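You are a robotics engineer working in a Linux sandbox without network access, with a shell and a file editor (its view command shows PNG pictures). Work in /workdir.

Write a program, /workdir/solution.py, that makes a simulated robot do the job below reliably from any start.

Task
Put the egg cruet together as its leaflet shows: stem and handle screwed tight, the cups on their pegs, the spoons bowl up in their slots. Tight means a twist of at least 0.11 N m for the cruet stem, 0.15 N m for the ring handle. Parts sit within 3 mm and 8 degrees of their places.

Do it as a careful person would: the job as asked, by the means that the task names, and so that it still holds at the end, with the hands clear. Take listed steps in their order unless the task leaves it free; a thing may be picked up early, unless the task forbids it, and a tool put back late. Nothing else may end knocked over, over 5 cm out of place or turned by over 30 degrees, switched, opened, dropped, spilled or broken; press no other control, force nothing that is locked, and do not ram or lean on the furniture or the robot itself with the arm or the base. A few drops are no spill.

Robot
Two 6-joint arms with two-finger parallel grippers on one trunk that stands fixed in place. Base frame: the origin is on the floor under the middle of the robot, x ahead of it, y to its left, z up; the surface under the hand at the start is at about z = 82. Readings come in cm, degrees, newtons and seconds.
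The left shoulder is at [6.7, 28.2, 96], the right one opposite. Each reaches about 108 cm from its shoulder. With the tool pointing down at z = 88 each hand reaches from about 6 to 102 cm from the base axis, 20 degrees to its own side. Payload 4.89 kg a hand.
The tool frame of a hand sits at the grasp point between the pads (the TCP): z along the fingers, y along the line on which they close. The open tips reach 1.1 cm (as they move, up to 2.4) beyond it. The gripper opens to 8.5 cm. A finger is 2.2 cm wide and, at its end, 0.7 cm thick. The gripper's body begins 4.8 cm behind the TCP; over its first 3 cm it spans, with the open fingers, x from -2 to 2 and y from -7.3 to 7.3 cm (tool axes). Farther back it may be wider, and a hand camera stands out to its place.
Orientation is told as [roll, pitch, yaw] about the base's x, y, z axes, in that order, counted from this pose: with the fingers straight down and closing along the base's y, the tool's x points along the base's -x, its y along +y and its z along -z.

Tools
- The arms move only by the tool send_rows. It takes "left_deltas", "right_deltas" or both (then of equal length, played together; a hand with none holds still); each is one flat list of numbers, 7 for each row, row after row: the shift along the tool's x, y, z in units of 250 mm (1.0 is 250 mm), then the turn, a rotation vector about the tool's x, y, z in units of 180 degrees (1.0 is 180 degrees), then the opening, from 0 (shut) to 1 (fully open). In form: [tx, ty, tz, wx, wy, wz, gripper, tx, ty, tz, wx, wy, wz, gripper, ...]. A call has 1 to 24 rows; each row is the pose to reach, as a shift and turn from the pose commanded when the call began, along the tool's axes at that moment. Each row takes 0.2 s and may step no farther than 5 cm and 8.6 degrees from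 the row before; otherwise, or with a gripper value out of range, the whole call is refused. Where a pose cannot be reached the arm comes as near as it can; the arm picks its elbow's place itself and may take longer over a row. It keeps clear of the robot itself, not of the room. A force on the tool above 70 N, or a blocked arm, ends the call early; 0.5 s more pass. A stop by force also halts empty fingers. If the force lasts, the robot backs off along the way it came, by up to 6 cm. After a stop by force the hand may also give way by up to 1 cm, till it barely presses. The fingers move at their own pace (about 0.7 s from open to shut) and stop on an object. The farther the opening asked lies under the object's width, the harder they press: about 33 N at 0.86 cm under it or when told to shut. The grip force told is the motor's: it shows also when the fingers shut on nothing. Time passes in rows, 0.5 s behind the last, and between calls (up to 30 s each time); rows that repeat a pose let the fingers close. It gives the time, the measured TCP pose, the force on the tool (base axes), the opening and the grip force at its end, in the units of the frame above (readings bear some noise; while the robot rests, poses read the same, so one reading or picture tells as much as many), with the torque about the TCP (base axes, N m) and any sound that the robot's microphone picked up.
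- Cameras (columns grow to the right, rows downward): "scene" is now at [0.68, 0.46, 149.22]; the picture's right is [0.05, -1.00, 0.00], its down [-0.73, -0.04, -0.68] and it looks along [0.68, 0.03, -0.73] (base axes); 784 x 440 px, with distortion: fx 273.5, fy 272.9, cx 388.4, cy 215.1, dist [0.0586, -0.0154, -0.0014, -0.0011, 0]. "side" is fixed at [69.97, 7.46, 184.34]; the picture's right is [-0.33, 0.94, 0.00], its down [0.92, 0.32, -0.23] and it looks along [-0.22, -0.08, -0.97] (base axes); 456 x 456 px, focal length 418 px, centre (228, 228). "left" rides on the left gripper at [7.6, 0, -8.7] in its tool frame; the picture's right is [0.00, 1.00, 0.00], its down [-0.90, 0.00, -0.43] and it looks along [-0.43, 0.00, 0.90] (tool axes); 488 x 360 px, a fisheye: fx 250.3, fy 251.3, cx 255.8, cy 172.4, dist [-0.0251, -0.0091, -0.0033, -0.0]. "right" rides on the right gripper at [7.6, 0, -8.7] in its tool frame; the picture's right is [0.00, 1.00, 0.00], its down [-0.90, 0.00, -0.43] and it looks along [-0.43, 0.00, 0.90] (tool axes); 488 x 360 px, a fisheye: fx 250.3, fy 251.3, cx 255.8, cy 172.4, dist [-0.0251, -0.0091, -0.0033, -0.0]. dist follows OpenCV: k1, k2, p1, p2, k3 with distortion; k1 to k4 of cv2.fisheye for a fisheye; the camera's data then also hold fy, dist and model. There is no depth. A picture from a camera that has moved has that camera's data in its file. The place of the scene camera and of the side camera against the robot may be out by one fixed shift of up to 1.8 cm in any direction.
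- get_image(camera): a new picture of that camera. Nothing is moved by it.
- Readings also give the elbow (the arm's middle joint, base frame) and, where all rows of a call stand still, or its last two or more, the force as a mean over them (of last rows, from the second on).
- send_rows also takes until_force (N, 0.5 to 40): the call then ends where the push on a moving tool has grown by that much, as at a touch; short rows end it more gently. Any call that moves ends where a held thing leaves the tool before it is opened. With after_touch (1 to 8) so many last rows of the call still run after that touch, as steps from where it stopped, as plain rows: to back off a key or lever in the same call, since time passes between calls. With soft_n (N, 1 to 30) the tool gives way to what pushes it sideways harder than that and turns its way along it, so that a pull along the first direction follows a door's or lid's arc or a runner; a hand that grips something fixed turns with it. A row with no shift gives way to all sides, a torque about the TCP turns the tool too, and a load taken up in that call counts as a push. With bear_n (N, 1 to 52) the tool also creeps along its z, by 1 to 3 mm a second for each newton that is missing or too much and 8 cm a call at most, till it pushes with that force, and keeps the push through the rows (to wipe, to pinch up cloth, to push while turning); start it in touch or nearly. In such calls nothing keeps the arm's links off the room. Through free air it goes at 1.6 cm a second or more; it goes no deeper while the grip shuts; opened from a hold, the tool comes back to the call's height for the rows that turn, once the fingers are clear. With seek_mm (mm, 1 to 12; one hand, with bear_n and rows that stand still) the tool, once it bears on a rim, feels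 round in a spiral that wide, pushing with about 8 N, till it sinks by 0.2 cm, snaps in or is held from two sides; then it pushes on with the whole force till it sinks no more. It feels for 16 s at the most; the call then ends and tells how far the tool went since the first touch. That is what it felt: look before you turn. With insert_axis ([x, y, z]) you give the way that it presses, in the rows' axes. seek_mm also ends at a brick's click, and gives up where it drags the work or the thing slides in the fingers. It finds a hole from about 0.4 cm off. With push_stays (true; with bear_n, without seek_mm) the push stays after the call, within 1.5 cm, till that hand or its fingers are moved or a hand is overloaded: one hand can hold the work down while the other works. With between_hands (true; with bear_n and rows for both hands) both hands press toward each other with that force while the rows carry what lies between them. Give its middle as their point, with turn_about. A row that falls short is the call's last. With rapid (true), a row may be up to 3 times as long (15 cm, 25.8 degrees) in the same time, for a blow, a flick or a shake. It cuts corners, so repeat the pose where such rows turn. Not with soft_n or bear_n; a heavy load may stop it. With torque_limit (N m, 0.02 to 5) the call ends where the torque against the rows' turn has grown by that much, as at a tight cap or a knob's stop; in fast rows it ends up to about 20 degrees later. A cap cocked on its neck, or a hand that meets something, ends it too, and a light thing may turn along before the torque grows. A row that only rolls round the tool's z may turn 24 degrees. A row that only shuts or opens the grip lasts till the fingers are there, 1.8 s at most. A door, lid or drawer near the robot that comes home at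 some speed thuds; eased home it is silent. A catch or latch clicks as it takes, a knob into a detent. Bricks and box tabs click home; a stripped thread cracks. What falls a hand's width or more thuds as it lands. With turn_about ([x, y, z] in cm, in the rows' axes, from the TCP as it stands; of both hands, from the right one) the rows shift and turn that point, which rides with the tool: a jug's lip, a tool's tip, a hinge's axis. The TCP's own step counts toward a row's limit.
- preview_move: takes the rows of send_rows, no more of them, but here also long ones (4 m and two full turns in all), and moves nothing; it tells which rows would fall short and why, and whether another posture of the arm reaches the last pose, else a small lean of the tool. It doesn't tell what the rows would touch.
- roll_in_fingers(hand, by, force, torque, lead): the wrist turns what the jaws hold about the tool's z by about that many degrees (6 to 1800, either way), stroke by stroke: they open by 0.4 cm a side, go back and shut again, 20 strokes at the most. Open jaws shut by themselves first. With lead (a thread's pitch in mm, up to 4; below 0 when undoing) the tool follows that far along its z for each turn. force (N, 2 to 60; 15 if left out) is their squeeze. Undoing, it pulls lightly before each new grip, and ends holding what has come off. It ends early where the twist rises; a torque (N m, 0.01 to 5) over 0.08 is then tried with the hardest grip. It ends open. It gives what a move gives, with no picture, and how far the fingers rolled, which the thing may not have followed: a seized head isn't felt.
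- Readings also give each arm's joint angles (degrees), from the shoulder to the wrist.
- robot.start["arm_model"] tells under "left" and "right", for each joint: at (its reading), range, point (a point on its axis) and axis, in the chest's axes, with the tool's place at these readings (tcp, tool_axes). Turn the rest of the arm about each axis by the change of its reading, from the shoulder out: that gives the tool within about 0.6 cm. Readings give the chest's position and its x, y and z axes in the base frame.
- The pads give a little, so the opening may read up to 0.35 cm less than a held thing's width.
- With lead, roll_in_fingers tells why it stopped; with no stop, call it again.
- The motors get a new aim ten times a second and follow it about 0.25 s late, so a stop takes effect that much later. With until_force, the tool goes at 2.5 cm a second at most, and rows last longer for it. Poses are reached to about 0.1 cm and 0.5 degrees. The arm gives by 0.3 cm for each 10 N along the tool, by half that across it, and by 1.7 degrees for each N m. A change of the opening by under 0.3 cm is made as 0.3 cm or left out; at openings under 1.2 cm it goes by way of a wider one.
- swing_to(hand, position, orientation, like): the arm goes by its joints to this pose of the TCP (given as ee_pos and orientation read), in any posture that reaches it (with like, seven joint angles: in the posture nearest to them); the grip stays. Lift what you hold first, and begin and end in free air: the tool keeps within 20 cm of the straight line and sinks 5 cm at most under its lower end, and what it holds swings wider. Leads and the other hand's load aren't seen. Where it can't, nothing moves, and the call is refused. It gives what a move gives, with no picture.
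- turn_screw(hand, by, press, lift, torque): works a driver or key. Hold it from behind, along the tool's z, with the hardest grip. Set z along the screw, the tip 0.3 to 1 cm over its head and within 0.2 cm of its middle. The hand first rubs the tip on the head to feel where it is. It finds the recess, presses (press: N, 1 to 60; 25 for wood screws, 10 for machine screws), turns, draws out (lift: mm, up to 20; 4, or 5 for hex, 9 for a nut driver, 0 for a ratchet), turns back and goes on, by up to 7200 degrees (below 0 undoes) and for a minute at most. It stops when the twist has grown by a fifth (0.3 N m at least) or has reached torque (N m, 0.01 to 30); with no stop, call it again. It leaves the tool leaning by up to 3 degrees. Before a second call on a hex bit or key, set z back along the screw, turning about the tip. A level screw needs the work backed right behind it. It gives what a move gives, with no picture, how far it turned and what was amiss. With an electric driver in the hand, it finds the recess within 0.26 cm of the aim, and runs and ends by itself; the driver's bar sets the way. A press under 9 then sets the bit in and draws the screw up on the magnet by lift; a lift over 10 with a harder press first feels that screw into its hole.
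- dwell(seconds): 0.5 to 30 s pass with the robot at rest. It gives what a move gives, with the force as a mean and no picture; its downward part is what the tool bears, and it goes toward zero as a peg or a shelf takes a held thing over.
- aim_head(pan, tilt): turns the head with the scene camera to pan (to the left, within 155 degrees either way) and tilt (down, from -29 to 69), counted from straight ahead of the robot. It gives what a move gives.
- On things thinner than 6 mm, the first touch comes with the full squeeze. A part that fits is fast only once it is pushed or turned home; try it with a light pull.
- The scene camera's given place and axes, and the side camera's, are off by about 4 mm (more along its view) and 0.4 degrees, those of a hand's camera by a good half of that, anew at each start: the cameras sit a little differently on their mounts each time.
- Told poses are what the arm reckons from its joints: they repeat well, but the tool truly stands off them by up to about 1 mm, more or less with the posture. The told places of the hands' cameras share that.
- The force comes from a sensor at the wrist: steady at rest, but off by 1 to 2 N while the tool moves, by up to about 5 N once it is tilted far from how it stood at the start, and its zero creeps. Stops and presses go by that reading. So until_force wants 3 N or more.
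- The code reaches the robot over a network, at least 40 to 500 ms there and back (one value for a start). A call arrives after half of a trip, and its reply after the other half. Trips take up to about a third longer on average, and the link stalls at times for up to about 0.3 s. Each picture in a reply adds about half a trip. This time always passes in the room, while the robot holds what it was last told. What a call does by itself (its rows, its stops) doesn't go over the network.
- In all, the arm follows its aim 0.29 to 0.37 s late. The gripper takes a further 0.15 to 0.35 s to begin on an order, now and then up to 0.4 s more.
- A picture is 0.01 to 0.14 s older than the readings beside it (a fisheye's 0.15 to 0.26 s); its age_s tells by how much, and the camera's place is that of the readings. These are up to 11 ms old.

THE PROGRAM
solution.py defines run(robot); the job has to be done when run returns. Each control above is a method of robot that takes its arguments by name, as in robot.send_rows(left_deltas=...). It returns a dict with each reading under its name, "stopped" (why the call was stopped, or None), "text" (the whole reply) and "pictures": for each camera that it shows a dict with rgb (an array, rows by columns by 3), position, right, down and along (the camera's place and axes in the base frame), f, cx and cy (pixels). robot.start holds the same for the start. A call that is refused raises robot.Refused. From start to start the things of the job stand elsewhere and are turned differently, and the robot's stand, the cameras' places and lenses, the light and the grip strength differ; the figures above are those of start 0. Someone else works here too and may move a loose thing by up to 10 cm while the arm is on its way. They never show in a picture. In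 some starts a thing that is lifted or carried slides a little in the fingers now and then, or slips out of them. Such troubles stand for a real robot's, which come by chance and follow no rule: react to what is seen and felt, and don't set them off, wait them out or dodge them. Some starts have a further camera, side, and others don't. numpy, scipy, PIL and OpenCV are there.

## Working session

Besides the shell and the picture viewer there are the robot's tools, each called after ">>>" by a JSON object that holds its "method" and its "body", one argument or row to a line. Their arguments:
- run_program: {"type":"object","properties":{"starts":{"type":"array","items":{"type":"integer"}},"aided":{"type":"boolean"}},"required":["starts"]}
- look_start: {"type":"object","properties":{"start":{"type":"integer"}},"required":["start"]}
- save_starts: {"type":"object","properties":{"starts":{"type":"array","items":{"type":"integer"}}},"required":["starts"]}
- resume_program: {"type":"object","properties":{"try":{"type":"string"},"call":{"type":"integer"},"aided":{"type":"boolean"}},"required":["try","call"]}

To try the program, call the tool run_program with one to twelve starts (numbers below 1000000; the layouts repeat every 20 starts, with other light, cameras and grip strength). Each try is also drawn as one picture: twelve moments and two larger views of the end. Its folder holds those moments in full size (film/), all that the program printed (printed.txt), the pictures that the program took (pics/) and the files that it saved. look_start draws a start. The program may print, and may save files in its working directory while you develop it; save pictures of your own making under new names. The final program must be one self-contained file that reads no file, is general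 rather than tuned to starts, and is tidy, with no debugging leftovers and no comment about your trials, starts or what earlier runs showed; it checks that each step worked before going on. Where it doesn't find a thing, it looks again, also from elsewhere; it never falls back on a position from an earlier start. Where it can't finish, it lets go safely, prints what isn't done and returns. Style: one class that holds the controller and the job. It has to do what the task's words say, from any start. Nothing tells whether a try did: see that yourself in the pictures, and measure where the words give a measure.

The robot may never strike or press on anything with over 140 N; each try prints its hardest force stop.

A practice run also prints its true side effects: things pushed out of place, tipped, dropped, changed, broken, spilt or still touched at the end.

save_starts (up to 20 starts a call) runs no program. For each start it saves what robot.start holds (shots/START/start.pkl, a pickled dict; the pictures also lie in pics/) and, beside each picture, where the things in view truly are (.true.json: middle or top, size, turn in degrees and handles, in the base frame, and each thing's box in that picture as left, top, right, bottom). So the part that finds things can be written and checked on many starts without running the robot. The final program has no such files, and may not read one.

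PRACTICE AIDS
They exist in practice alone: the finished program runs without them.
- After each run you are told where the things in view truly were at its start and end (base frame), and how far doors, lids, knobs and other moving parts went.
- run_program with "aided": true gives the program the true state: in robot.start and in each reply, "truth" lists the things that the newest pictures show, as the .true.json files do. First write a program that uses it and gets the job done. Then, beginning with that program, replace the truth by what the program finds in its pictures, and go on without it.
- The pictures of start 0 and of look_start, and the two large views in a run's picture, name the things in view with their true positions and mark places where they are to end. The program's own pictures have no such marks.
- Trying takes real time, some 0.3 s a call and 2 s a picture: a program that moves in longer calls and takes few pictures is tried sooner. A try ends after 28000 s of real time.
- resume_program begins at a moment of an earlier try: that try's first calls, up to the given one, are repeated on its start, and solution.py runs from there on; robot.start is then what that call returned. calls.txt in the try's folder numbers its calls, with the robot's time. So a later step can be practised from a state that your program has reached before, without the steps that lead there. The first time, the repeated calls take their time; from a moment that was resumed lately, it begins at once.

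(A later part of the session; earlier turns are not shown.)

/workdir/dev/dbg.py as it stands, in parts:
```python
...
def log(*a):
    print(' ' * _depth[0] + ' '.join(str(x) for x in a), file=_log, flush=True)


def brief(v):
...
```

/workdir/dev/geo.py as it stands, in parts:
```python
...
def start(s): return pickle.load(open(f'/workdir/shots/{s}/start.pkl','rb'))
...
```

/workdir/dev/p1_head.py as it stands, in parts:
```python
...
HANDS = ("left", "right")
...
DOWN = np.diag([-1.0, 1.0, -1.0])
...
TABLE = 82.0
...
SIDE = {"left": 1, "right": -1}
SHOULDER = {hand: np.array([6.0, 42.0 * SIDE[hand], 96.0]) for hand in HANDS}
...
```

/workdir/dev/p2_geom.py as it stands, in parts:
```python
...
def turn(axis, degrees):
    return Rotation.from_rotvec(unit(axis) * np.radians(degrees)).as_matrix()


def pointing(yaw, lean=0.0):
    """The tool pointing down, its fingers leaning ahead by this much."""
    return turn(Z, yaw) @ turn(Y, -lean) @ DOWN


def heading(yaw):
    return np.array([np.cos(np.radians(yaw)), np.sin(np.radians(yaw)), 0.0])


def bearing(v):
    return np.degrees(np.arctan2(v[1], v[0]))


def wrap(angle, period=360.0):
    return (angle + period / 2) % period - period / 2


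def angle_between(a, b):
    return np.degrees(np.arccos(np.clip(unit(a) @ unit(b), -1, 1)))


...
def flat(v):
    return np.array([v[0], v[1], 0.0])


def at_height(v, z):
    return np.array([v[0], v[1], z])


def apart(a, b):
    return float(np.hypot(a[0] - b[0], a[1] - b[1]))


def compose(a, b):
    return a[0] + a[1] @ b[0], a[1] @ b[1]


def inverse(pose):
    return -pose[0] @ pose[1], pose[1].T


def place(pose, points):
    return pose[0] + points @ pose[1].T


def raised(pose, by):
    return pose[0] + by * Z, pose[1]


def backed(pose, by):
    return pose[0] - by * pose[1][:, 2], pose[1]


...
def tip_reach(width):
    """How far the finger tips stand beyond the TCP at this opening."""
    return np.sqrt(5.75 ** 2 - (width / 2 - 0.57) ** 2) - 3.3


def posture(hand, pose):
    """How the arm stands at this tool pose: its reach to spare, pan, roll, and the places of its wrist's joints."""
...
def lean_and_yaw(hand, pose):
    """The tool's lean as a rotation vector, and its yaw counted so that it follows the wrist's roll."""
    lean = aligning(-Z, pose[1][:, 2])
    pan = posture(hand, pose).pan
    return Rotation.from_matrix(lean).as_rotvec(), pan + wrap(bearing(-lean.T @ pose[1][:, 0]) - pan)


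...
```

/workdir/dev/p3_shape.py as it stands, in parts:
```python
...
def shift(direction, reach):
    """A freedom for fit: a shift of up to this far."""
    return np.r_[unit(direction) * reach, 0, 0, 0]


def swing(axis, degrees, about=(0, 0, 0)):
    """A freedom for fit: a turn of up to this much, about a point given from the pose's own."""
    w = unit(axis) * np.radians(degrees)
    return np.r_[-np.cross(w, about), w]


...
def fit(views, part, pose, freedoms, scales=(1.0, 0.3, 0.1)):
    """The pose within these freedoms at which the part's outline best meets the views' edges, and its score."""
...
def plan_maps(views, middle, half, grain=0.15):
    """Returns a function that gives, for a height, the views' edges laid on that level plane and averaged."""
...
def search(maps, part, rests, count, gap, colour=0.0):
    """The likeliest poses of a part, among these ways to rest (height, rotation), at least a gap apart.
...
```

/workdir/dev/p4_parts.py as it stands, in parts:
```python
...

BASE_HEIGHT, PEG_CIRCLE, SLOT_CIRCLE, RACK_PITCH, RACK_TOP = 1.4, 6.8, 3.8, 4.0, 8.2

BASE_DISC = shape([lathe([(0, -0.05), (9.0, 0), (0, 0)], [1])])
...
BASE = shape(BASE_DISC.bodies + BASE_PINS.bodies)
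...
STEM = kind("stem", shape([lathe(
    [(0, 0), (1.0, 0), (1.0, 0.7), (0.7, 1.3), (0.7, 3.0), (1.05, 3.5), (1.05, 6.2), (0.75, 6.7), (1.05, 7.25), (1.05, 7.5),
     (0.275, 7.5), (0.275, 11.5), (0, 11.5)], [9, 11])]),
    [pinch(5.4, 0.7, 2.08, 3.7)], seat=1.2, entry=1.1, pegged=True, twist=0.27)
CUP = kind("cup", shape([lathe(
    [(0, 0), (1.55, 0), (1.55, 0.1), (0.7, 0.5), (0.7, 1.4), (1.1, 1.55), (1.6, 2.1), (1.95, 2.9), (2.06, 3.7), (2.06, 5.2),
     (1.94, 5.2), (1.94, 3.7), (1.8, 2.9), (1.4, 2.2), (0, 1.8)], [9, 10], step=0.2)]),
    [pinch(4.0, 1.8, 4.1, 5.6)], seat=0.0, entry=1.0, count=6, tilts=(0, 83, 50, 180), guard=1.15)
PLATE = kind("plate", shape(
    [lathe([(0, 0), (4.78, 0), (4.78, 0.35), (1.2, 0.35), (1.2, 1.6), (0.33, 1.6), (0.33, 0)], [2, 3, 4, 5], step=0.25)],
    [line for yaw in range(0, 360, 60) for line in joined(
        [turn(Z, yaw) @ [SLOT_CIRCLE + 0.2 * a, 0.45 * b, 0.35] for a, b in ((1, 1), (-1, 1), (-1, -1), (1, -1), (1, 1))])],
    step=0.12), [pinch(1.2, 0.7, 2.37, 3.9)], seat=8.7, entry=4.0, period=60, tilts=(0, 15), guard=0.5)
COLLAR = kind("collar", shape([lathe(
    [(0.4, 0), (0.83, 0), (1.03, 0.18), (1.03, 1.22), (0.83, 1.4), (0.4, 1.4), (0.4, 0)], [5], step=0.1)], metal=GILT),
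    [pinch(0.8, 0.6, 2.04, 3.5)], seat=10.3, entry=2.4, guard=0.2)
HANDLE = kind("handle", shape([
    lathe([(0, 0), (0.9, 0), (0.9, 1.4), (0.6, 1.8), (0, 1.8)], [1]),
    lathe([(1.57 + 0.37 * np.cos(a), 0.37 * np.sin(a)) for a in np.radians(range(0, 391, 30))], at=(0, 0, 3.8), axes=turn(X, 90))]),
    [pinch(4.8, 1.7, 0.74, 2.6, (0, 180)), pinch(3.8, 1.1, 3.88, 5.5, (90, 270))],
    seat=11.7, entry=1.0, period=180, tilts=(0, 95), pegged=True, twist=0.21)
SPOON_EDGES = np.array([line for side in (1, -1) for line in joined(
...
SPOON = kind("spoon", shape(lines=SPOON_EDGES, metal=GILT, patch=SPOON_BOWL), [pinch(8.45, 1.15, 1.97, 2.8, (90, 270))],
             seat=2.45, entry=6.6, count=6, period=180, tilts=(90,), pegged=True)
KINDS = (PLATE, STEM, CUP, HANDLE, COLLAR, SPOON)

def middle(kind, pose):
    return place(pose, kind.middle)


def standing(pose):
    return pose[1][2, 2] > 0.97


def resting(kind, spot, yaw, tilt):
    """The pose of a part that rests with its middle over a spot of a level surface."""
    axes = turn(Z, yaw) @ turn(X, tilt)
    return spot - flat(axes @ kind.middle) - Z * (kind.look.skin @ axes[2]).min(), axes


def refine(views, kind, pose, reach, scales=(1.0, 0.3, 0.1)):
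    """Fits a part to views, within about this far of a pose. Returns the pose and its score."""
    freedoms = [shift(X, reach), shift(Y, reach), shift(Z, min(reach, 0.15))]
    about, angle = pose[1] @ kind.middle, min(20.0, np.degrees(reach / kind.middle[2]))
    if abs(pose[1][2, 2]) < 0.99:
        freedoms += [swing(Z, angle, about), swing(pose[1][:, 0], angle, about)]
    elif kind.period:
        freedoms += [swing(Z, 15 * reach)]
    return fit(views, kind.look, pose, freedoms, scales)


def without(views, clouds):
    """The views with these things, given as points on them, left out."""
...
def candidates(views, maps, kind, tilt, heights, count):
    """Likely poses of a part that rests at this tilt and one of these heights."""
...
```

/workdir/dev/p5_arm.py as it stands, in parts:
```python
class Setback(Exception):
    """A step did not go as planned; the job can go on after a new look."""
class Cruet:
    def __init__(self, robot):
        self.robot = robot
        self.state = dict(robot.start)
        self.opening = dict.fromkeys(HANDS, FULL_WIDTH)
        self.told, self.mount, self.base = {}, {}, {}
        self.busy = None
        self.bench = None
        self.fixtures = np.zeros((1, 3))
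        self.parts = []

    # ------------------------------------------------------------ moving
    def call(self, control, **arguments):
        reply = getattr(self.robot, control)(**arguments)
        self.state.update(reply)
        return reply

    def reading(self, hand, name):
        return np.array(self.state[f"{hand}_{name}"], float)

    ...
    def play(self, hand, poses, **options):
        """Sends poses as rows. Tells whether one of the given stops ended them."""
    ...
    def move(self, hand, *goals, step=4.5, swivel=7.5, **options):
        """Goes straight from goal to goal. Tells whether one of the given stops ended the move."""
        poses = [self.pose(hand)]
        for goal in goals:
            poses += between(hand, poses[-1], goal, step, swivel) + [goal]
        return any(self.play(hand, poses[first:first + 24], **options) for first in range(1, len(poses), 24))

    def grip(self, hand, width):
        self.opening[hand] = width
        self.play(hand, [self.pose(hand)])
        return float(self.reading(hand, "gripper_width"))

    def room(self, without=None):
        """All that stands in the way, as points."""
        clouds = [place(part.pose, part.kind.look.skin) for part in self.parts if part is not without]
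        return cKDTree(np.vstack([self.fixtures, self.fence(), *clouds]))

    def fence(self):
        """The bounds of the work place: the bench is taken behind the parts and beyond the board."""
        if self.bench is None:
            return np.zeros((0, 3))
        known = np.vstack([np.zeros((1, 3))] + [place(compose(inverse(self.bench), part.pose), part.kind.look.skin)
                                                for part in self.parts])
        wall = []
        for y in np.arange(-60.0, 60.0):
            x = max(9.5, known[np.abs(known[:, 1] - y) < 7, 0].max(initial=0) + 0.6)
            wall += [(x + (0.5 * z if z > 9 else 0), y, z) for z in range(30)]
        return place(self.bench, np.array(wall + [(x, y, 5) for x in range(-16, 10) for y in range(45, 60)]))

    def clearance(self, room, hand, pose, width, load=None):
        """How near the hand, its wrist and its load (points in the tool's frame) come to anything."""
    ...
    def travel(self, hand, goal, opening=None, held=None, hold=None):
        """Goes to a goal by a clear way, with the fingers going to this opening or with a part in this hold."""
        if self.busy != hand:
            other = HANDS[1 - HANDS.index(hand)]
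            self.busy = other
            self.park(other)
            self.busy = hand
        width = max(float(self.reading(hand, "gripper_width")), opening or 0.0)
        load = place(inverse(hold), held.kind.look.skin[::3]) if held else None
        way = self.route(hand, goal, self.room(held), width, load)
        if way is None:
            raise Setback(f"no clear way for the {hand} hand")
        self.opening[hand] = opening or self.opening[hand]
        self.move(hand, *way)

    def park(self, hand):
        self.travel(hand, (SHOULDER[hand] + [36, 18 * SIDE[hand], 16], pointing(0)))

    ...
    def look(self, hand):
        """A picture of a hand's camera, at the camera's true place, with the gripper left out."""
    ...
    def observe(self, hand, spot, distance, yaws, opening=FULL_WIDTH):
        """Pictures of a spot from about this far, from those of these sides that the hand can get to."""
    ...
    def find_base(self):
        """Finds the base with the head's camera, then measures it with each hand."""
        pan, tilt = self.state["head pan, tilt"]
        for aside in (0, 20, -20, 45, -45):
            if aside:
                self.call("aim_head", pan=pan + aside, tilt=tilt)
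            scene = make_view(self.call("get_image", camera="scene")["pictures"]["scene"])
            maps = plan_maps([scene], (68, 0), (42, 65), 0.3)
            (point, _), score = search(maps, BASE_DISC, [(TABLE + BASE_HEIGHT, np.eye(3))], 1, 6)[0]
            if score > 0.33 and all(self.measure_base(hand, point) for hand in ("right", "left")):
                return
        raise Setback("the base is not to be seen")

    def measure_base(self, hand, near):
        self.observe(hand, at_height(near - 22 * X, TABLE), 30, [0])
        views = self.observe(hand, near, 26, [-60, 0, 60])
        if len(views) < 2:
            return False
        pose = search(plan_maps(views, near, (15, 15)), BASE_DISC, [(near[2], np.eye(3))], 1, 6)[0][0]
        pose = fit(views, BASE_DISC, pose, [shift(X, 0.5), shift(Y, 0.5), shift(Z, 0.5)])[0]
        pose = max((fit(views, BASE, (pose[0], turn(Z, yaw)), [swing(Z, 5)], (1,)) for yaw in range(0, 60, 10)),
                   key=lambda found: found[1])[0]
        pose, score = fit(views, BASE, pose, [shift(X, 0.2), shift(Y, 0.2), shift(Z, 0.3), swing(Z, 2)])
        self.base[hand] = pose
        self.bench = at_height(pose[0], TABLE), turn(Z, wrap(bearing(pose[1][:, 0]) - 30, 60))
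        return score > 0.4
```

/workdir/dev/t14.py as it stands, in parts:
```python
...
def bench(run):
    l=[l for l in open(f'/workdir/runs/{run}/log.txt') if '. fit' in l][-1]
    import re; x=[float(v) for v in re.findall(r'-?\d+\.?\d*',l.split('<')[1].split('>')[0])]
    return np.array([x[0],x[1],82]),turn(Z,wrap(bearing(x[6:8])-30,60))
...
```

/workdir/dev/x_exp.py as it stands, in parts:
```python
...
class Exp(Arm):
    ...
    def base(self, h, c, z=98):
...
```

```bash
cd /workdir/dev; python3 - <<'E'
s=open('p4_parts.py').read()
s=s.replace("BASE_HEIGHT, PEG_CIRCLE, SLOT_CIRCLE, RACK_PITCH, RACK_TOP = 1.4, 6.8, 3.8, 4.0, 8.2","BOARD_HEIGHT, BASE_HEIGHT, PEG_CIRCLE, SLOT_CIRCLE = 0.95, 1.4, 6.8, 3.8")
s=s.replace("seat=1.2, entry=1.1, pegged=True, twist=0.27","seat=1.5, entry=0.8, pegged=True, twist=0.3")
s=s.replace("seat=11.7, entry=1.0, period=180","seat=12.1, entry=0.6, period=180")
s=s.replace("period=180, tilts=(90,), pegged=True)","period=180, pegged=True)")
s=s.replace("KINDS = (PLATE, STEM, CUP, HANDLE, COLLAR, SPOON)","STEPS = (STEM, CUP, PLATE, COLLAR, HANDLE, SPOON)\nPLAINEST_FIRST = (PLATE, STEM, SPOON, CUP, HANDLE, COLLAR)")
s=s.replace("""        freedoms += [swing(Z, angle, about), swing(pose[1][:, 0], angle, about)]
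""","""        freedoms += [swing(Z, angle, about), swing(np.cross(Z, pose[1][:, 2]), angle, about)]
        freedoms += [swing(pose[1][:, 2], 30 * reach)] if kind.period else []
""")
s+='''

def rack_round(spoons):
    """Points on the rack in which spoons stand at these poses: its rail and its two posts."""
    along = spoons[0][1][:, 0] * (1 if len(spoons) < 2 else 0) + spoons[-1][0] - spoons[0][0]
    frame = spoons[0][0], turn(Z, bearing(along))
    ends = np.array([place(inverse(frame), point)[0] for point, _ in spoons])
    xs = np.linspace(ends.min() - 3.2, ends.max() + 3.2, 60)
    return place(frame, np.array([(x, y, z) for x in xs for y in np.linspace(-1.9, 1.9, 9)
                                  for z in (np.arange(-0.4, 6.7, 0.5) if x in xs[[0, -1]] else (6.1, 6.6))]))


# ---------------------------------------------------------------- holding parts

def hold_of(kind, pose, grasp):
    """The tool's pose in the frame of a part that rests at this pose.

    Where the finger tips would strike what it rests on, the part is taken nearer to the pads' lowest corner.
    """
    up, pinch = pose[1][2], grasp.pinch
    spin = grasp.spin if standing(pose) else grasp.spin + wrap(bearing(up) - grasp.spin, 180)
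    axes = pointing(spin, grasp.lean)
    sideways, _, deep = np.abs(up @ axes) + 1e-6
    spare = pinch.height * up[2] - (kind.look.skin @ up).min() - kind.guard
    margin = min(1.1, max(spare / 2, spare - pinch.bite * deep) / sideways)
    bite = min(pinch.bite, (spare - margin * sideways) / deep)
    contact = np.array([np.sign(up @ axes[:, 0]) * (margin - 1.1), 0, tip_reach(pinch.width) - bite])
    return Z * pinch.height - axes @ contact, axes


def grasps(kind, pose, steepest):
    """The ways to take a part with the fingers closing level and the tool leaning by at most this much."""
    found = []
    for pinch in kind.pinches:
        for spin in pinch.spins:
            if standing(pose) or abs(wrap(bearing(pose[1][2]) - spin, 180)) < (40 if kind.period else 7.6):
                for lean in range(-180, 180, 10):
                    grasp = Record(pinch=pinch, spin=spin, lean=lean)
                    grasp.hold = hold_of(kind, pose, grasp)
                    grasp.slant = angle_between(pose[1] @ grasp.hold[1][:, 2], -Z)
                    found += [grasp] * bool(grasp.slant <= steepest)
    return sorted(found, key=lambda grasp: grasp.slant)


def stand_off(kind, hold):
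    """How far the tool has to go back from this hold till the finger tips are well clear of the part."""
    return 3.9 - place(inverse(hold), kind.look.skin)[:, 2].min()


def lowest_tip(pose, width):
    return place(pose, np.array([(x, 0, tip_reach(width)) for x in (-1.1, 1.1)]))[:, 2].min()
'''
open('p4_parts.py','w').write(s)

s=open('p5_arm.py').read()
s=s.replace("""        self.fixtures = np.zeros((1, 3))
        self.parts = []
""","""        self.fixtures = {}
        self.parts = []
        self.held = None
        self.lost = []
""")
s=s.replace("return cKDTree(np.vstack([self.fixtures, self.fence(), *clouds]))","return cKDTree(np.vstack([self.fence(), *self.fixtures.values(), *clouds]))")
s=s.replace("""        if self.bench is None:
            return np.zeros((0, 3))""","""        if self.bench is None:
            return np.zeros((1, 3))""")
s=s.replace("""        self.move(hand, *way)
""","""        self.move(hand, *way)
        if np.linalg.norm(self.pose(hand)[0] - goal[0]) > 1.0:
            raise Setback(f"the {hand} hand fell short")
""")
s=s.replace("""            (point, _), score = search(maps, BASE_DISC, [(TABLE + BASE_HEIGHT, np.eye(3))], 1, 6)[0]
            if score > 0.33 and all(""","""            found = [fit([scene], BASE_DISC, pose, [shift(X, 0.6), shift(Y, 0.6)], (1.0, 0.3))
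                     for pose in search(maps, BASE_DISC, [(TABLE + BASE_HEIGHT, np.eye(3))], 3, 6)]
            (point, _), score = max(found, key=lambda candidate: candidate[1])
            if score > 0.3 and all(""")
s=s.replace("[(near[2], np.eye(3))], 1, 6)[0][0]","[(near[2], np.eye(3))], 1, 6)[0]")
s=s.replace("""        self.base[hand] = pose
""","""        if score < 0.35:
            return False
        self.base[hand] = at_height(pose[0], TABLE + BASE_HEIGHT), pose[1]
        self.fixtures["base"] = place(self.base[hand], BASE.skin)
""").replace("        return score > 0.4\n","        return True\n")
open('p5_arm.py','w').write(s)
E
cat > p6_job.py <<'E'

    # ------------------------------------------------------------ finding the parts

    def missing(self, kind):
        return kind.count - sum(part.kind is kind for part in self.parts)

    def forget(self, part):
        self.parts = [other for other in self.parts if other is not part]
        self.lost.insert(0, at_height(part.pose[0], TABLE + 2))

    def spot(self, x, y, z=3.0):
        """A point given from the base's middle: away from the robot, to its left, over the table."""
        return place(self.bench, np.array([x, y, z], float))

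    def survey(self, spots, distance, kinds):
        """Looks over some spots. Forgets loose parts that are gone from there and notes the missing ones that it finds.

        Returns the doubtful finds as (likeness, kind, place).
        """
        hand = "left" if (spots[0] - self.bench[0]) @ self.bench[1][:, 1] > 0 else "right"
        views = [view for i, spot in enumerate(spots)
                 for view in self.observe(hand, spot, distance, SIDE[hand] * (-1) ** i * np.array([-55, 0, 55]))]
        centre, half = np.mean(spots, 0), np.ptp(spots, axis=0)[:2] / 2 + 0.5 * distance
        if len(views) < 2:
            return []
        for part in list(self.parts):
            if part.seat is None and all(np.abs(part.pose[0] - centre)[:2] < half - 3):
                if likeness(views, part.kind, refine(views, part.kind, part.pose, 0.4, (1.0, 0.3))[0]) < 0.3:
                    self.forget(part)
        doubts = []
        for kind in kinds:
            for tilt in kind.tilts:
                if self.missing(kind):
                    doubts += self.detect(views, centre, half, kind, tilt, 0.5 if distance > 25 else 0.42)
        return doubts

    def detect(self, views, centre, half, kind, tilt, enough):
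        views = without(views, [self.fixtures["base"]] + [place(part.pose, part.kind.look.skin) for part in self.parts])
        maps = plan_maps(views, centre, half)
        x, y, _ = place(inverse(self.bench), np.dstack(np.broadcast_arrays(maps.xs[None], maps.ys[:, None], 0))).T
        maps.barred = ((x > 12.5) | (np.abs(y) > 48) | (np.hypot(x, y) < 9)).T
        heights = (1.55,) if kind is SPOON and not tilt else (0.0, BOARD_HEIGHT)
        poses = candidates(views, maps, kind, tilt, heights, self.missing(kind) + (8 if tilt else 2))
        doubts = []
        for score, pose in sorted(((likeness(views, kind, pose), pose) for pose in poses), key=lambda found: -found[0]):
            point = middle(kind, pose)
            if any(apart(point, middle(part.kind, part.pose)) < 1.8 for part in self.parts):
                continue
            if score >= enough and self.missing(kind):
                self.parts.append(Record(kind=kind, pose=pose, seat=None, tight=False, passed=False))
            elif score > 0.3:
                doubts.append((score, kind, point))
        return doubts

    def examine(self, doubts):
        """Takes a close look at the likeliest of the doubtful finds while their kind is still missing."""
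        seen = []
        for _, kind, point in sorted(doubts, key=lambda doubt: -doubt[0]):
            if self.missing(kind) and len(seen) < 4 and all(apart(point, other) > 4 for other in seen):
                seen.append(point)
                self.survey([point], 19, [kind])

    def take_stock(self):
        """Looks over the board and the tray on the two sides of the base."""
        doubts = self.survey([self.spot(-1, 21), self.spot(-1, 33)], 30, [k for k in PLAINEST_FIRST if k is not CUP])
        spoons = sorted((part.pose for part in self.parts if part.kind is SPOON and standing(part.pose)),
                        key=lambda pose: pose[0][1])
        if spoons:
            self.fixtures["rack"] = rack_round(spoons)
        self.examine(doubts + self.survey([self.spot(-1, -21), self.spot(-1, -33)], 30, [CUP]))

    def hunt(self, kind):
        """Looks for a part where one was last seen, then all over the work place."""
        count = self.missing(kind)
        areas = [[point] for point in self.lost[:2]]
        for x in (2, -18):
            for side in ((-1, 1) if kind is CUP else (1, -1)):
                areas += [[self.spot(x, side * y) for y in ys] for ys in ((20, 36), (4,))]
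        for spots in areas:
            self.examine(self.survey(spots, 27, [kind]))
            if self.missing(kind) < count:
                return
        raise Setback(f"a {kind.name} is not to be found")

    # ------------------------------------------------------------ planning

    def strain(self, room, hand, pose, width, back, lift, bound):
        """What speaks against working at a pose that is left backward or upward; infinite from the bound on."""
        arm = posture(hand, pose)
        cost = ((angle_between(pose[1][:, 2], -Z) / 20) ** 2 + (arm.roll / 130) ** 4 + 0.5 * max(0.0, 4 - arm.spare)
                + 0.015 * apart(pose[0], SHOULDER[hand]) + 0.2 * (hand != self.busy))
        gap = 1.2
        for near in (pose, backed(pose, back / 2), backed(pose, back), raised(pose, lift)):
            if cost + 3 * (1.2 - gap) >= bound or gap < 0.25:
                return np.inf
            gap = min(gap, self.clearance(room, hand, near, width))
        return cost + 3 * (1.2 - gap) if gap >= 0.25 else np.inf

    def plan(self, part, targets, steepest):
        """The easiest way to take a part and bring it to one of these targets (hand, seat, pose), or None."""
        kind, room = part.kind, self.room(part)
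        best, bound, puts = None, 40.0, {}
        for grasp in grasps(kind, part.pose, steepest):
            width, back = grasp.pinch.opening, stand_off(kind, grasp.hold)
            picks = {hand: self.strain(room, hand, compose(part.pose, grasp.hold), width, back, self.lift(part), bound)
                     for hand in HANDS}
            for hand, seat, target in targets:
                if picks[hand] < bound:
                    put = compose(target, grasp.hold)
                    key = hand, width, *np.round(put[0], 1), *np.round(put[1].ravel(), 2)
                    if key not in puts:
                        lift = 2.2 + (0 if seat is None else kind.entry)
                        above = lowest_tip(put, grasp.pinch.width) > TABLE + 0.05
                        puts[key] = self.strain(room, hand, put, width, back, lift, bound) if above else np.inf
                    if picks[hand] + puts[key] < bound:
                        bound = picks[hand] + puts[key]
                        best = Record(hand=hand, grasp=grasp, seat=seat, target=target, cost=bound)
        return best

    def lift(self, part):
        """How far a part has to be lifted to be free."""
        sunk = part.seat is not None or (part.kind.pegged and standing(part.pose))
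        return 2.2 + (max(part.kind.entry, 1.2) if sunk else 0)

    def seats(self, kind):
        """The free places on the cruet for this kind of part, as targets."""
        taken = [part.seat for part in self.parts if part.kind is kind]
        targets = []
        for hand, (point, axes) in self.base.items():
            point, spins = point + kind.seat * Z, range(0, 360, 15)
            if kind is SPOON:
                plate = next(part for part in self.parts if part.kind is PLATE)
                point, axes = point + flat(plate.pose[0] - self.base[plate.hand][0]), plate.pose[1]
            for seat in set(range(kind.count)).difference(taken):
                out = axes @ heading(60 * seat)
                if kind is SPOON:
                    spins = [60 * seat - 90]
                elif kind is PLATE:
                    spins = range(30, 360, 60)
                centre = point + out * (PEG_CIRCLE if kind is CUP else SLOT_CIRCLE if kind is SPOON else 0)
                targets += [(hand, seat, (centre, axes @ turn(Z, spin))) for spin in spins]
        return targets

    def free_spot(self, part):
        """A place on the bare table in front of the base."""
        room = self.room(part)
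        return max((self.spot(-20, y, 0) for y in (0, -8, 8, -16, 16)), key=lambda spot: min(room.query(spot)[0], 10.0))

    def stands(self, part):
        """Targets on the bare table, upright."""
        spot = self.free_spot(part)
        return [(hand, None, resting(part.kind, spot, yaw, 0)) for hand in HANDS for yaw in range(0, 360, 15)]

    def beds(self, part, onward):
        """Targets on the bare table, lying so that the part can be brought on to these others from there."""
        spot, pose = self.free_spot(part), part.pose
        targets = []
        for yaw in range(0, 360, 30):
            part.pose = resting(part.kind, spot, yaw, part.kind.tilts[1])
            if self.plan(part, onward, 65):
                targets += [(hand, None, part.pose) for hand in HANDS]
        part.pose = pose
        return targets

    def fetch(self, kind):
        """Brings one more part of this kind to its seat, or a stage nearer to it."""
        loose = [part for part in self.parts if part.kind is kind and part.seat is None]
        if not loose:
            return self.hunt(kind)
        seats = self.seats(kind)
        for part in sorted(loose, key=lambda part: (not standing(part.pose), abs(part.pose[0][1] - self.bench[0][1]))):
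            onward = seats if kind is SPOON else self.stands(part)
            if standing(part.pose):
                plan = self.plan(part, seats, 32) or (kind is not SPOON and self.plan(part, onward, 32))
            else:
                plan = (self.plan(part, onward, 65) or self.plan(part, self.beds(part, onward), 50)
                        or self.plan(part, seats, 32))
            if plan:
                return self.carry(part, plan)
        for part in self.parts:
            plan = kind is SPOON and part.kind is kind and part.seat is not None and not part.passed and self.plan(part, seats, 32)
            if plan:
                part.passed = True
                return self.carry(part, plan)
        self.forget(loose[0])
        raise Setback(f"no way to take the {kind.name}")

    # ------------------------------------------------------------ handling the parts

    def carry(self, part, plan):
        hand, kind, grasp = plan.hand, part.kind, plan.grasp
        planned = compose(plan.target, grasp.hold)
        hold = self.take(hand, part, grasp)
        hold = self.lower(hand, part, grasp.pinch, hold, plan.target, 0.0 if plan.seat is None else kind.entry)
        self.grip(hand, grasp.pinch.opening)
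        self.held = None
        part.pose, part.seat, part.hand = plan.target, plan.seat, hand
        self.move(hand, backed(self.pose(hand), stand_off(kind, hold)), step=2.5)
        self.confirm([self.look(hand)], part, 0.3)

    def confirm(self, views, part, reach):
        """The pose at which these views show a part; it is forgotten if they do not show it."""
        pose = refine(views, part.kind, part.pose, reach)[0]
        if likeness(views, part.kind, pose) < 0.25 or likeness(views[-1:], part.kind, pose) < 0.15:
            self.forget(part)
            raise Setback(f"the {part.kind.name} is not where it was")
        return pose

    def approach(self, hand, part, grasp):
        """Measures a part from two sides and puts the open fingers round it. Returns the hold."""
        kind, opening = part.kind, grasp.pinch.opening
        pose = compose(part.pose, grasp.hold)
        yaw, back = lean_and_yaw(hand, pose)[1], stand_off(kind, grasp.hold)
        aside = yaw - np.copysign(70, yaw - lean_and_yaw(hand, self.pose(hand))[1])
        views = self.observe(hand, place(part.pose, Z * grasp.pinch.height), 19, [aside])
        self.travel(hand, backed(pose, back), opening)
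        point, axes = self.confirm(views + [self.look(hand)], part, 0.5)
        for floor in (TABLE, TABLE + BOARD_HEIGHT):
            if standing(part.pose) and abs(point[2] - floor) < 0.35:
                point = at_height(point, floor)
        part.pose = point, axes
        hold = hold_of(kind, part.pose, grasp)
        pose = compose(part.pose, hold)
        if self.move(hand, backed(pose, back - 0.8), pose, step=0.5, until_force=5):
            if np.linalg.norm(self.pose(hand)[0] - pose[0]) > 0.4:
                self.move(hand, backed(pose, back))
                self.forget(part)
                raise Setback(f"the fingers met something at the {kind.name}")
        return hold

    def take(self, hand, part, grasp):
        """Grips a part and lifts it free. Returns the hold."""
        hold = self.approach(hand, part, grasp)
        if abs(self.grip(hand, 0.0) - grasp.pinch.width) > 0.35:
            self.grip(hand, grasp.pinch.opening)
            self.move(hand, backed(self.pose(hand), stand_off(part.kind, hold)), step=2.5)
            self.forget(part)
            raise Setback(f"the fingers missed the {part.kind.name}")
        hold = compose(inverse(part.pose), self.pose(hand))
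        self.held = Record(hand=hand, part=part, hold=hold, pinch=grasp.pinch)
        self.move(hand, raised(self.pose(hand), self.lift(part)), step=1.5)
        part.seat = None
        return hold

    def check_hold(self, hand, part, pinch, hold):
        """The hold as the hand's camera shows it: the part may have slid down or swivelled between the pads."""
        kind, view, tool = part.kind, self.look(hand), self.pose(hand)
        if abs(self.reading(hand, "gripper_width") - pinch.width) > 1.0:
            raise Setback(f"the {kind.name} has left the fingers")
        point, axes = compose(tool, inverse(hold))
        found = [fit([view], kind.look, (point - slid * Z, axes),
                     [shift(Z, 0.25), swing(tool[1][:, 1], 2, axes[:, 2] * pinch.height + slid * Z)])
                 for slid in np.arange(0.0, 2.1, 0.5)]
        pose, score = max(found, key=lambda candidate: candidate[1])
        if score < found[0][1] + 0.08:
            pose = found[0][0]
        if kind is SPOON:
            return compose(inverse(pose), tool)
        slid = point[2] - pose[0][2]
        return compose(inverse((point - slid * Z, axes)), tool) if slid > 0.3 else hold

    def lower(self, hand, part, pinch, hold, target, entry):
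        """Brings the held part down onto its target, which it enters by this far. Returns the hold."""
        kind = part.kind
        self.travel(hand, raised(compose(target, hold), entry + 2.2), held=part, hold=hold)
        heights = np.r_[np.arange(entry + 0.5, entry - 0.45, -0.16), np.arange(entry - 0.5, 0.5, -0.55),
                        np.arange(min(0.5, entry - 0.5), -0.45, -0.16)]
        for aside in (0.0, 0.0, 0.15, -0.15, 0.3, -0.3):
            hold = self.check_hold(hand, part, pinch, hold)
            point, axes = compose(target, hold)
            point = point + aside * target[1][:, 1]
            self.move(hand, (point + (entry + 0.6) * Z, axes))
            self.play(hand, [(point + height * Z, axes) for height in heights], until_force=4)
            high = self.pose(hand)[0][2] - point[2]
            if entry and high > min(0.6, entry / 2) and kind is not SPOON:
                self.play(hand, [self.pose(hand)] * 2, bear_n=8, seek_mm=4, insert_axis=(-axes[2]).tolist())
                high = self.pose(hand)[0][2] - point[2]
            if high < min(0.6, entry / 2) or not entry:
                return hold
            self.move(hand, raised(self.pose(hand), entry + 1.5 - high))
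        raise Setback(f"the {kind.name} does not go onto its seat")

    def twist(self, hand, count):
        return np.mean([self.call("dwell", seconds=0.5)[f"{hand}_ft_torque"][2] for _ in range(count)])

    def screw(self, part):
        """Turns a seated part in half turns till it is snug, then in small steps till it has its twist."""
        kind, pinch, room = part.kind, part.kind.pinches[0], self.room(part)
        grasp = Record(pinch=pinch, spin=0, lean=0)
        hold = hold_of(kind, part.pose, grasp)
        point, back = compose(part.pose, hold)[0], stand_off(kind, hold)
        hand = min(HANDS, key=lambda hand: self.strain(
            room, hand, (point, pointing(posture(hand, (point, DOWN)).pan)), pinch.opening, back, 0, np.inf))
        point = at_height(self.base[hand][0], point[2])
        last = posture(hand, (point, DOWN)).pan - 90
        yaw = last + (110 + wrap(bearing(part.pose[1][:, 0]) - last - 110, 180) if kind.period else 180)
        wide = 1.3 + 2 * np.abs(kind.look.skin[:, 0]).max()
        self.travel(hand, (point + back * Z, pointing(yaw)), wide)
        self.confirm([self.look(hand)], part, 0.3)
        if self.move(hand, (point, pointing(yaw)), step=0.5, until_force=5):
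            raise Setback(f"the fingers met something at the {kind.name}")
        zero, snug = self.twist(hand, 4), False
        for _ in range(18):
            if abs(self.grip(hand, 0.0) - pinch.width) > 0.45:
                break
            while yaw > last + 3 and not part.tight:
                if not snug:
                    steps = np.linspace(yaw, last, int(np.ceil((yaw - last) / 7.6)) + 1)[1:25]
                    here = self.pose(hand)[0]
                    snug = 12 * self.play(hand, [(here, pointing(step)) for step in steps], bear_n=4, torque_limit=0.1)
                else:
                    self.play(hand, [(self.pose(hand)[0], pointing(yaw - 3.5))])
                    twist = self.reading(hand, "ft_torque")[2] - zero
                    part.tight = twist > kind.twist - 0.04 and self.twist(hand, 3) - zero > kind.twist - 0.02
                    snug -= twist < 0.06
                yaw = lean_and_yaw(hand, self.pose(hand))[1]
            self.grip(hand, wide)
            if part.tight:
                part.pose = part.pose[0] - 0.35 * Z, turn(Z, yaw)
                self.move(hand, raised(self.pose(hand), back), step=2.5)
                return
            yaw += 180
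            self.play(hand, [(point, pointing(yaw - 180))] + [(point, pointing(yaw - step)) for step in np.arange(157.5, -1, -22.5)]
                      + [(point, pointing(yaw))])
        raise Setback(f"the {kind.name} does not come tight")

    def measure_plate(self):
        plate = next(part for part in self.parts if part.kind is PLATE)
        plate.hand = self.busy
        views = self.observe(plate.hand, plate.pose[0], 21, [-60, 0, 60])
        point, axes = plate.pose
        freedoms = [swing(Z, 5), shift(X, 0.2), shift(Y, 0.2), shift(Z, 0.2)]
        plate.pose = max((fit(views, PLATE.look, (point, axes @ turn(Z, yaw)), freedoms) for yaw in range(-24, 31, 8)),
                         key=lambda found: found[1])[0]

    # ------------------------------------------------------------ the job

    def undone(self):
        """The first kind of part that is not yet as the leaflet shows, or None."""
        for kind in STEPS:
            if sum(part.kind is kind and part.seat is not None and (part.tight or not kind.twist)
                   for part in self.parts) < kind.count:
                return kind

    def advance(self, kind):
        seated = [part for part in self.parts if part.kind is kind and part.seat is not None]
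        if len(seated) < kind.count:
            self.fetch(kind)
        else:
            self.screw(seated[0])
            if kind is HANDLE:
                self.measure_plate()

    def recover(self):
        """Frees the hand after a setback: what it still holds is set down on the table."""
        held, self.held = self.held, None
        hand = self.busy
        if held:
            held.part.pose = compose(self.pose(hand), inverse(held.hold))
            try:
                if self.reading(hand, "gripper_width") > held.pinch.width - 1.0:
                    axes = held.part.pose[1]
                    target = self.free_spot(held.part) - Z * (held.part.kind.look.skin @ axes[2]).min(), axes
                    self.move(hand, raised(self.pose(hand), 3.0))
                    self.lower(hand, held.part, held.pinch, held.hold, target, 0.0)
                    held.part.pose = target
            finally:
                self.forget(held.part)
                self.grip(hand, held.pinch.opening)
        elif self.opening[hand] == 0.0:
            self.grip(hand, float(self.reading(hand, "gripper_width")) + 1.2)
        self.move(hand, backed(self.pose(hand), 4.0), step=1.0, until_force=10)

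    def assemble(self):
        self.find_base()
        self.take_stock()
        setbacks = 0
        while self.undone() and setbacks < 6:
            try:
                self.advance(self.undone())
            except Setback as setback:
                print("Setback:", setback)
                setbacks += 1
                self.recover()
        self.park(self.busy)
        print("undone", self.undone() and self.undone().name, "t", self.state["t"])


def run(robot):
    Cruet(robot).assemble()
E
cat > dbg2.py <<'E'


# ---------------------------------------------------------------- DEV ONLY: truth
NAMES = {'stem': 'cruet stem', 'cup': 'plated egg cup', 'plate': 'slotted spoon plate', 'collar': 'gilt collar', 'handle': 'ring handle', 'spoon': 'egg spoon'}
pickle_done = []


def true_of(self, kind, pose, tag):
    ts = [t for t in self.state.get('truth') or [] if t['name'] == NAMES[kind.name]]
    if ts:
        m = middle(kind, pose); t = min(ts, key=lambda t: np.linalg.norm(m - t['centre']))
        log('. TRUE', tag, kind.name, 'true-model', t['centre'] - m, 'tilt %s/%.0f yaw %s/%.0f' % (t['tilt'], angle_between(pose[1][:, 2], Z), t['yaw'], bearing(pose[1][:, 0])))


def _wrap2():
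    confirm, check, assemble, detect = Cruet.confirm, Cruet.check_hold, Cruet.assemble, Cruet.detect
    def confirm2(self, views, part, reach):
        try:
            pose = confirm(self, views, part, reach)
        except Setback:
            true_of(self, part.kind, part.pose, 'lost'); raise
        log('. likeness %.2f' % likeness(views, part.kind, pose))
        true_of(self, part.kind, pose, 'confirm'); return pose
    def check2(self, hand, part, pinch, hold):
        new = check(self, hand, part, pinch, hold)
        pickle.dump((part.kind.name, vars(pinch), hold), open('h%03d.pkl' % _n[0], 'wb'))
        true_of(self, part.kind, compose(self.pose(hand), inverse(hold)), 'hold0')
        if new is not hold: true_of(self, part.kind, compose(self.pose(hand), inverse(new)), 'hold1')
        return new
    def detect2(self, views, centre, half, kind, tilt, enough):
        n = len(self.parts); d = detect(self, views, centre, half, kind, tilt, enough)
        for p in self.parts[n:]:
            log('. found %.2f' % likeness(views, kind, p.pose), brief(p))
            ts = [t for t in self.robot.start.get('truth') or [] if t['name'] == NAMES[kind.name]]
            if ts: log('. off start truth %.2f' % min(np.linalg.norm(middle(kind, p.pose) - t['centre']) for t in ts))
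        return d
    def assemble2(self):
        pickle.dump(self.robot.start.get('truth'), open('truth.pkl', 'wb'))
        assemble(self)
    Cruet.confirm, Cruet.check_hold, Cruet.assemble, Cruet.detect = confirm2, check2, assemble2, detect2


_wrap2()
E
sed -i "s/^QUIET = .*/QUIET = {'call', 'reading', 'pose', 'play', 'move', 'grip', 'room', 'fence', 'clearance', 'route', 'look', 'calibrate', 'strain', 'seats', 'travel', 'park', 'missing', 'spot', 'lift', 'undone', 'stands', 'free_spot', 'advance', 'observe', 'detect', 'confirm', 'check_hold'}/" dbg.py
./mk.sh p1_head.py p2_geom.py p3_shape.py p4_parts.py p5_arm.py p6_job.py dbg.py dbg2.py; python3 -m pyflakes ../solution.py 2>&1 | head
```

```text
python3.13: No module named pyflakes
```

```bash
cd /workdir/dev; cat >> dbg2.py <<'E'


def _wrap3():
    stock = Cruet.take_stock
    def stock2(self):
        stock(self)
        pickle.dump(dict(parts=[(p.kind.name, p.pose) for p in self.parts], base=self.base, bench=self.bench, fixtures=self.fixtures, state={k: v for k, v in self.state.items() if k not in ('pictures', 'arm_model')}), open('stock.pkl', 'wb'))
    Cruet.take_stock = stock2


_wrap3()
E
cat > all.sh <<'E'
cd /workdir/dev; ./mk.sh p1_head.py p2_geom.py p3_shape.py p4_parts.py p5_arm.py p6_job.py dbg.py dbg2.py "$@"; python3 -c "
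import os; os.chdir('/tmp'); exec(open('/workdir/solution.py').read())"
E
cat > stockonly.py <<'E'


def run(robot):
    c = Cruet(robot); pickle.dump(robot.start.get('truth'), open('truth.pkl', 'wb'))
    c.find_base(); c.take_stock()
    print([k.name for k in STEPS if c.missing(k)], c.state['t'])
E
bash all.sh stockonly.py
```

```text
(no output)
```

>>> {"method": "run_program", "body": {
  "starts": [63],
  "aided": true
}}

```text
start 63: the program ran to its end; ended at 111 s after 48 calls; force stops 0; side effects: none; picture: runs/015_start63/film.png
truly, at the start (base frame, cm): plated egg cup middle [70.0, -44.9, 83.9], turned -71.0 degrees; plated egg cup middle [64.2, -50.6, 85.6], turned -94.0 degrees; plated egg cup middle [58.0, -56.9, 85.6], turned -60.0 degrees; plated egg cup middle [53.2, -44.2, 83.9], turned -76.0 degrees; plated egg cup middle [58.3, -50.2, 85.6], turned -94.0 degrees; plated egg cup middle [56.0, -64.7, 84.6], turned 158.0 degrees; slotted spoon plate middle [57.0, -8.4, 83.7], turned -153.0 degrees; gilt collar middle [63.1, 1.1, 83.6], turned -121.0 degrees; egg spoon middle [69.9, 9.3, 88.6], turned -96.0 degrees; egg spoon middle [69.4, 5.3, 88.6], turned -96.0 degrees; egg spoon middle [69.0, 1.4, 88.6], turned -96.0 degrees; egg spoon middle [68.5, -2.6, 88.6], turned -96.0 degrees; egg spoon middle [68.1, -6.6, 88.6], turned -96.0 degrees; egg spoon middle [67.7, -10.6, 88.6], turned -96.0 degrees; cruet stem middle [60.5, 11.3, 88.6], turned -96.0 degrees; ring handle middle [61.0, 5.3, 83.6], turned 5.0 degrees
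truly, at the end (base frame, cm): plated egg cup middle [70.0, -44.9, 83.9], turned -71.0 degrees; plated egg cup middle [64.2, -50.6, 85.6], turned -94.0 degrees; plated egg cup middle [58.0, -56.9, 85.6], turned -60.0 degrees; plated egg cup middle [53.2, -44.2, 83.9], turned -76.0 degrees; plated egg cup middle [58.3, -50.2, 85.6], turned -94.0 degrees; plated egg cup middle [56.0, -64.7, 84.6], turned 158.0 degrees; slotted spoon plate middle [57.0, -8.4, 83.7], turned -153.0 degrees; gilt collar middle [63.1, 1.1, 83.6], turned -121.0 degrees; egg spoon middle [69.9, 9.3, 88.6], turned -96.0 degrees; egg spoon middle [69.4, 5.3, 88.6], turned -96.0 degrees; egg spoon middle [69.0, 1.4, 88.6], turned -96.0 degrees; egg spoon middle [68.5, -2.6, 88.6], turned -96.0 degrees; egg spoon middle [68.1, -6.6, 88.6], turned -96.0 degrees; egg spoon middle [67.7, -10.6, 88.6], turned -96.0 degrees; cruet stem middle [60.5, 11.3, 88.6], turned -96.0 degrees; ring handle middle [61.0, 5.3, 83.6], turned 5.0 degrees
[] 110.3
```

```bash
cd /workdir; grep -v '^ *\. t=' runs/015_start63/log.txt | grep -v ' view ' | cut -c1-200 | grep -v '\. fit view' | head -80
```

```text
> find_base t=0
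 > measure_base t=0 right [ 63.63 -27.38  83.4 ]
  . fit [view2,view3,view4] <[ 62.84 -27.16  83.45] z[0. 0. 1.] x[1. 0. 0.]> moved [-0.04  0.07  0.05] score 1.04 [1.06 1.11 0.95]
  . fit [view2,view3,view4] <[ 62.87 -27.16  83.4 ] z[0. 0. 1.] x[0.92 0.4  0.  ]> moved [ 0.03  0.   -0.05] score 0.75 [0.69 0.87 0.7 ]
  = True
 > measure_base t=17 left [ 63.63 -27.38  83.4 ]
  . fit [view6,view7] <[ 62.85 -27.1   83.55] z[0. 0. 1.] x[1. 0. 0.]> moved [-0.03 -0.02  0.15] score 1.05 [1.05 1.04]
  . fit [view6,view7] <[ 62.88 -27.11  83.44] z[0. 0. 1.] x[0.92 0.4  0.  ]> moved [ 0.03 -0.01 -0.1 ] score 0.69 [0.67 0.7 ]
  = True
> take_stock t=33
 > survey t=33 [[64.21 -6.13 85.  ],[65.53  5.8  85.  ]] 30 [plate,stem,spoon,handle,collar]
  . found 0.64 plate@<[57.11 -8.42 82.81] z[0. 0. 1.] x[0.55 0.83 0.  ]>
  . off start truth 0.14
  . found 0.62 stem@<[60.56 11.39 82.89] z[0. 0. 1.] x[1. 0. 0.]>
  . off start truth 0.12
  . found 0.75 spoon@<[68.03 -6.57 83.49] z[0. 0. 1.] x[0.12 0.99 0.  ]>
  . off start truth 0.14
  . found 0.73 spoon@<[ 67.63 -10.58  83.4 ] z[0. 0. 1.] x[0.09 1.   0.  ]>
  . off start truth 0.22
  . found 0.66 spoon@<[69.78  9.38 83.51] z[0. 0. 1.] x[0.18 0.98 0.  ]>
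  . off start truth 0.18
  . found 0.65 spoon@<[68.47 -2.58 83.49] z[0. 0. 1.] x[0.12 0.99 0.  ]>
  . off start truth 0.13
  . found 0.64 spoon@<[68.89  1.42 83.59] z[0. 0. 1.] x[0.17 0.99 0.  ]>
  . off start truth 0.12
  . found 0.63 spoon@<[69.33  5.39 83.48] z[0. 0. 1.] x[0.15 0.99 0.  ]>
  . off start truth 0.18
  . found 0.73 handle@<[62.05  8.31 83.71] z[-0.22 -0.98 -0.  ] x[ 0.96 -0.22 -0.2 ]>
  . off start truth 0.48
  . found 0.78 collar@<[63.06  1.14 82.8 ] z[0. 0. 1.] x[1. 0. 0.]>
  . off start truth 0.12
  = [[0.56658095,handle,[61.07  3.66 82.95]],[0.40026575,collar,[ 66.96 -13.14  83.73]],[0.34528345,collar,[74.05 -5.77 83.84]],[0.30564713,collar,[ 67.14 -13.21  82.89]]]
 > survey t=52 [[ 59.56 -47.87  85.  ],[ 58.23 -59.79  85.  ]] 30 [cup]
  . found 0.72 cup@<[ 56.06 -64.78  81.89] z[0. 0. 1.] x[1. 0. 0.]>
  . off start truth 0.15
  . found 0.69 cup@<[ 58.02 -56.8   83.14] z[0. 0. 1.] x[1. 0. 0.]>
  . off start truth 0.18
  . found 0.67 cup@<[ 58.21 -50.08  83.14] z[0. 0. 1.] x[1. 0. 0.]>
  . off start truth 0.21
  . found 0.63 cup@<[ 64.38 -50.72  82.76] z[0. 0. 1.] x[1. 0. 0.]>
  . off start truth 0.33
  . found 0.53 cup@<[ 55.72 -44.65  83.58] z[-0.98  0.17  0.14] x[-0.17 -0.99 -0.  ]>
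  . off start truth 0.05
  = [[0.47704467,cup,[ 69.38 -43.46  84.66]],[0.47,cup,[ 70.67 -45.21  84.69]],[0.45,cup,[ 72.5  -44.95  84.73]],[0.43,cup,[ 71.24 -45.16  83.83]],[0.4140223,cup,[ 72.01 -47.67  83.72]],[0.41,cup,[ 72
 > examine t=86 [[0.56658095,handle,[61.07  3.66 82.95]],[0.40026575,collar,[ 66.96 -13.14  83.73]],[0.34528345,collar,[74.05 -5.77 83.84]],[0.30564713,collar,[ 67.14 -13.21  82.89]],[0.47704467,cup,[
  > survey t=86 [[ 69.38 -43.46  84.66]] 19 [cup]
   . found 0.47 cup@<[ 74.42 -43.5   84.54] z[-0.8  -0.6   0.08] x[ 0.6 -0.8 -0. ]>
   . off start truth 2.50
   = [[0.40431553,cup,[ 75.23 -41.24  85.05]],[0.39758897,cup,[ 71.73 -46.84  84.72]],[0.3909406,cup,[ 70.55 -43.25  84.66]],[0.38783282,cup,[ 75.5  -39.97  84.65]],[0.37,cup,[ 73.86 -41.99  84.96]],[
```

```bash
cd /workdir/dev; cat > stockonly.py <<'E'


def run(robot):
    c = Cruet(robot); T = robot.start.get('truth'); pickle.dump(T, open('truth.pkl', 'wb'))
    c.examine = lambda doubts: None
    c.find_base(); c.take_stock()
    close = []
    for t in sorted(T, key=lambda t: t['centre'][1]):
        if t['tilt'] > 5:
            hand = 'right' if 'cup' in t['name'] else 'left'
            V = c.observe(hand, np.array(t['centre']) + [0.7, -0.6, 0], 19, [-70, 0, 70]); close.append((t, [v.n for v in V]))
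    pickle.dump(close, open('close.pkl', 'wb'))
    print([k.name for k in STEPS if c.missing(k)])
E
bash all.sh stockonly.py
```

```text
(no output)
```

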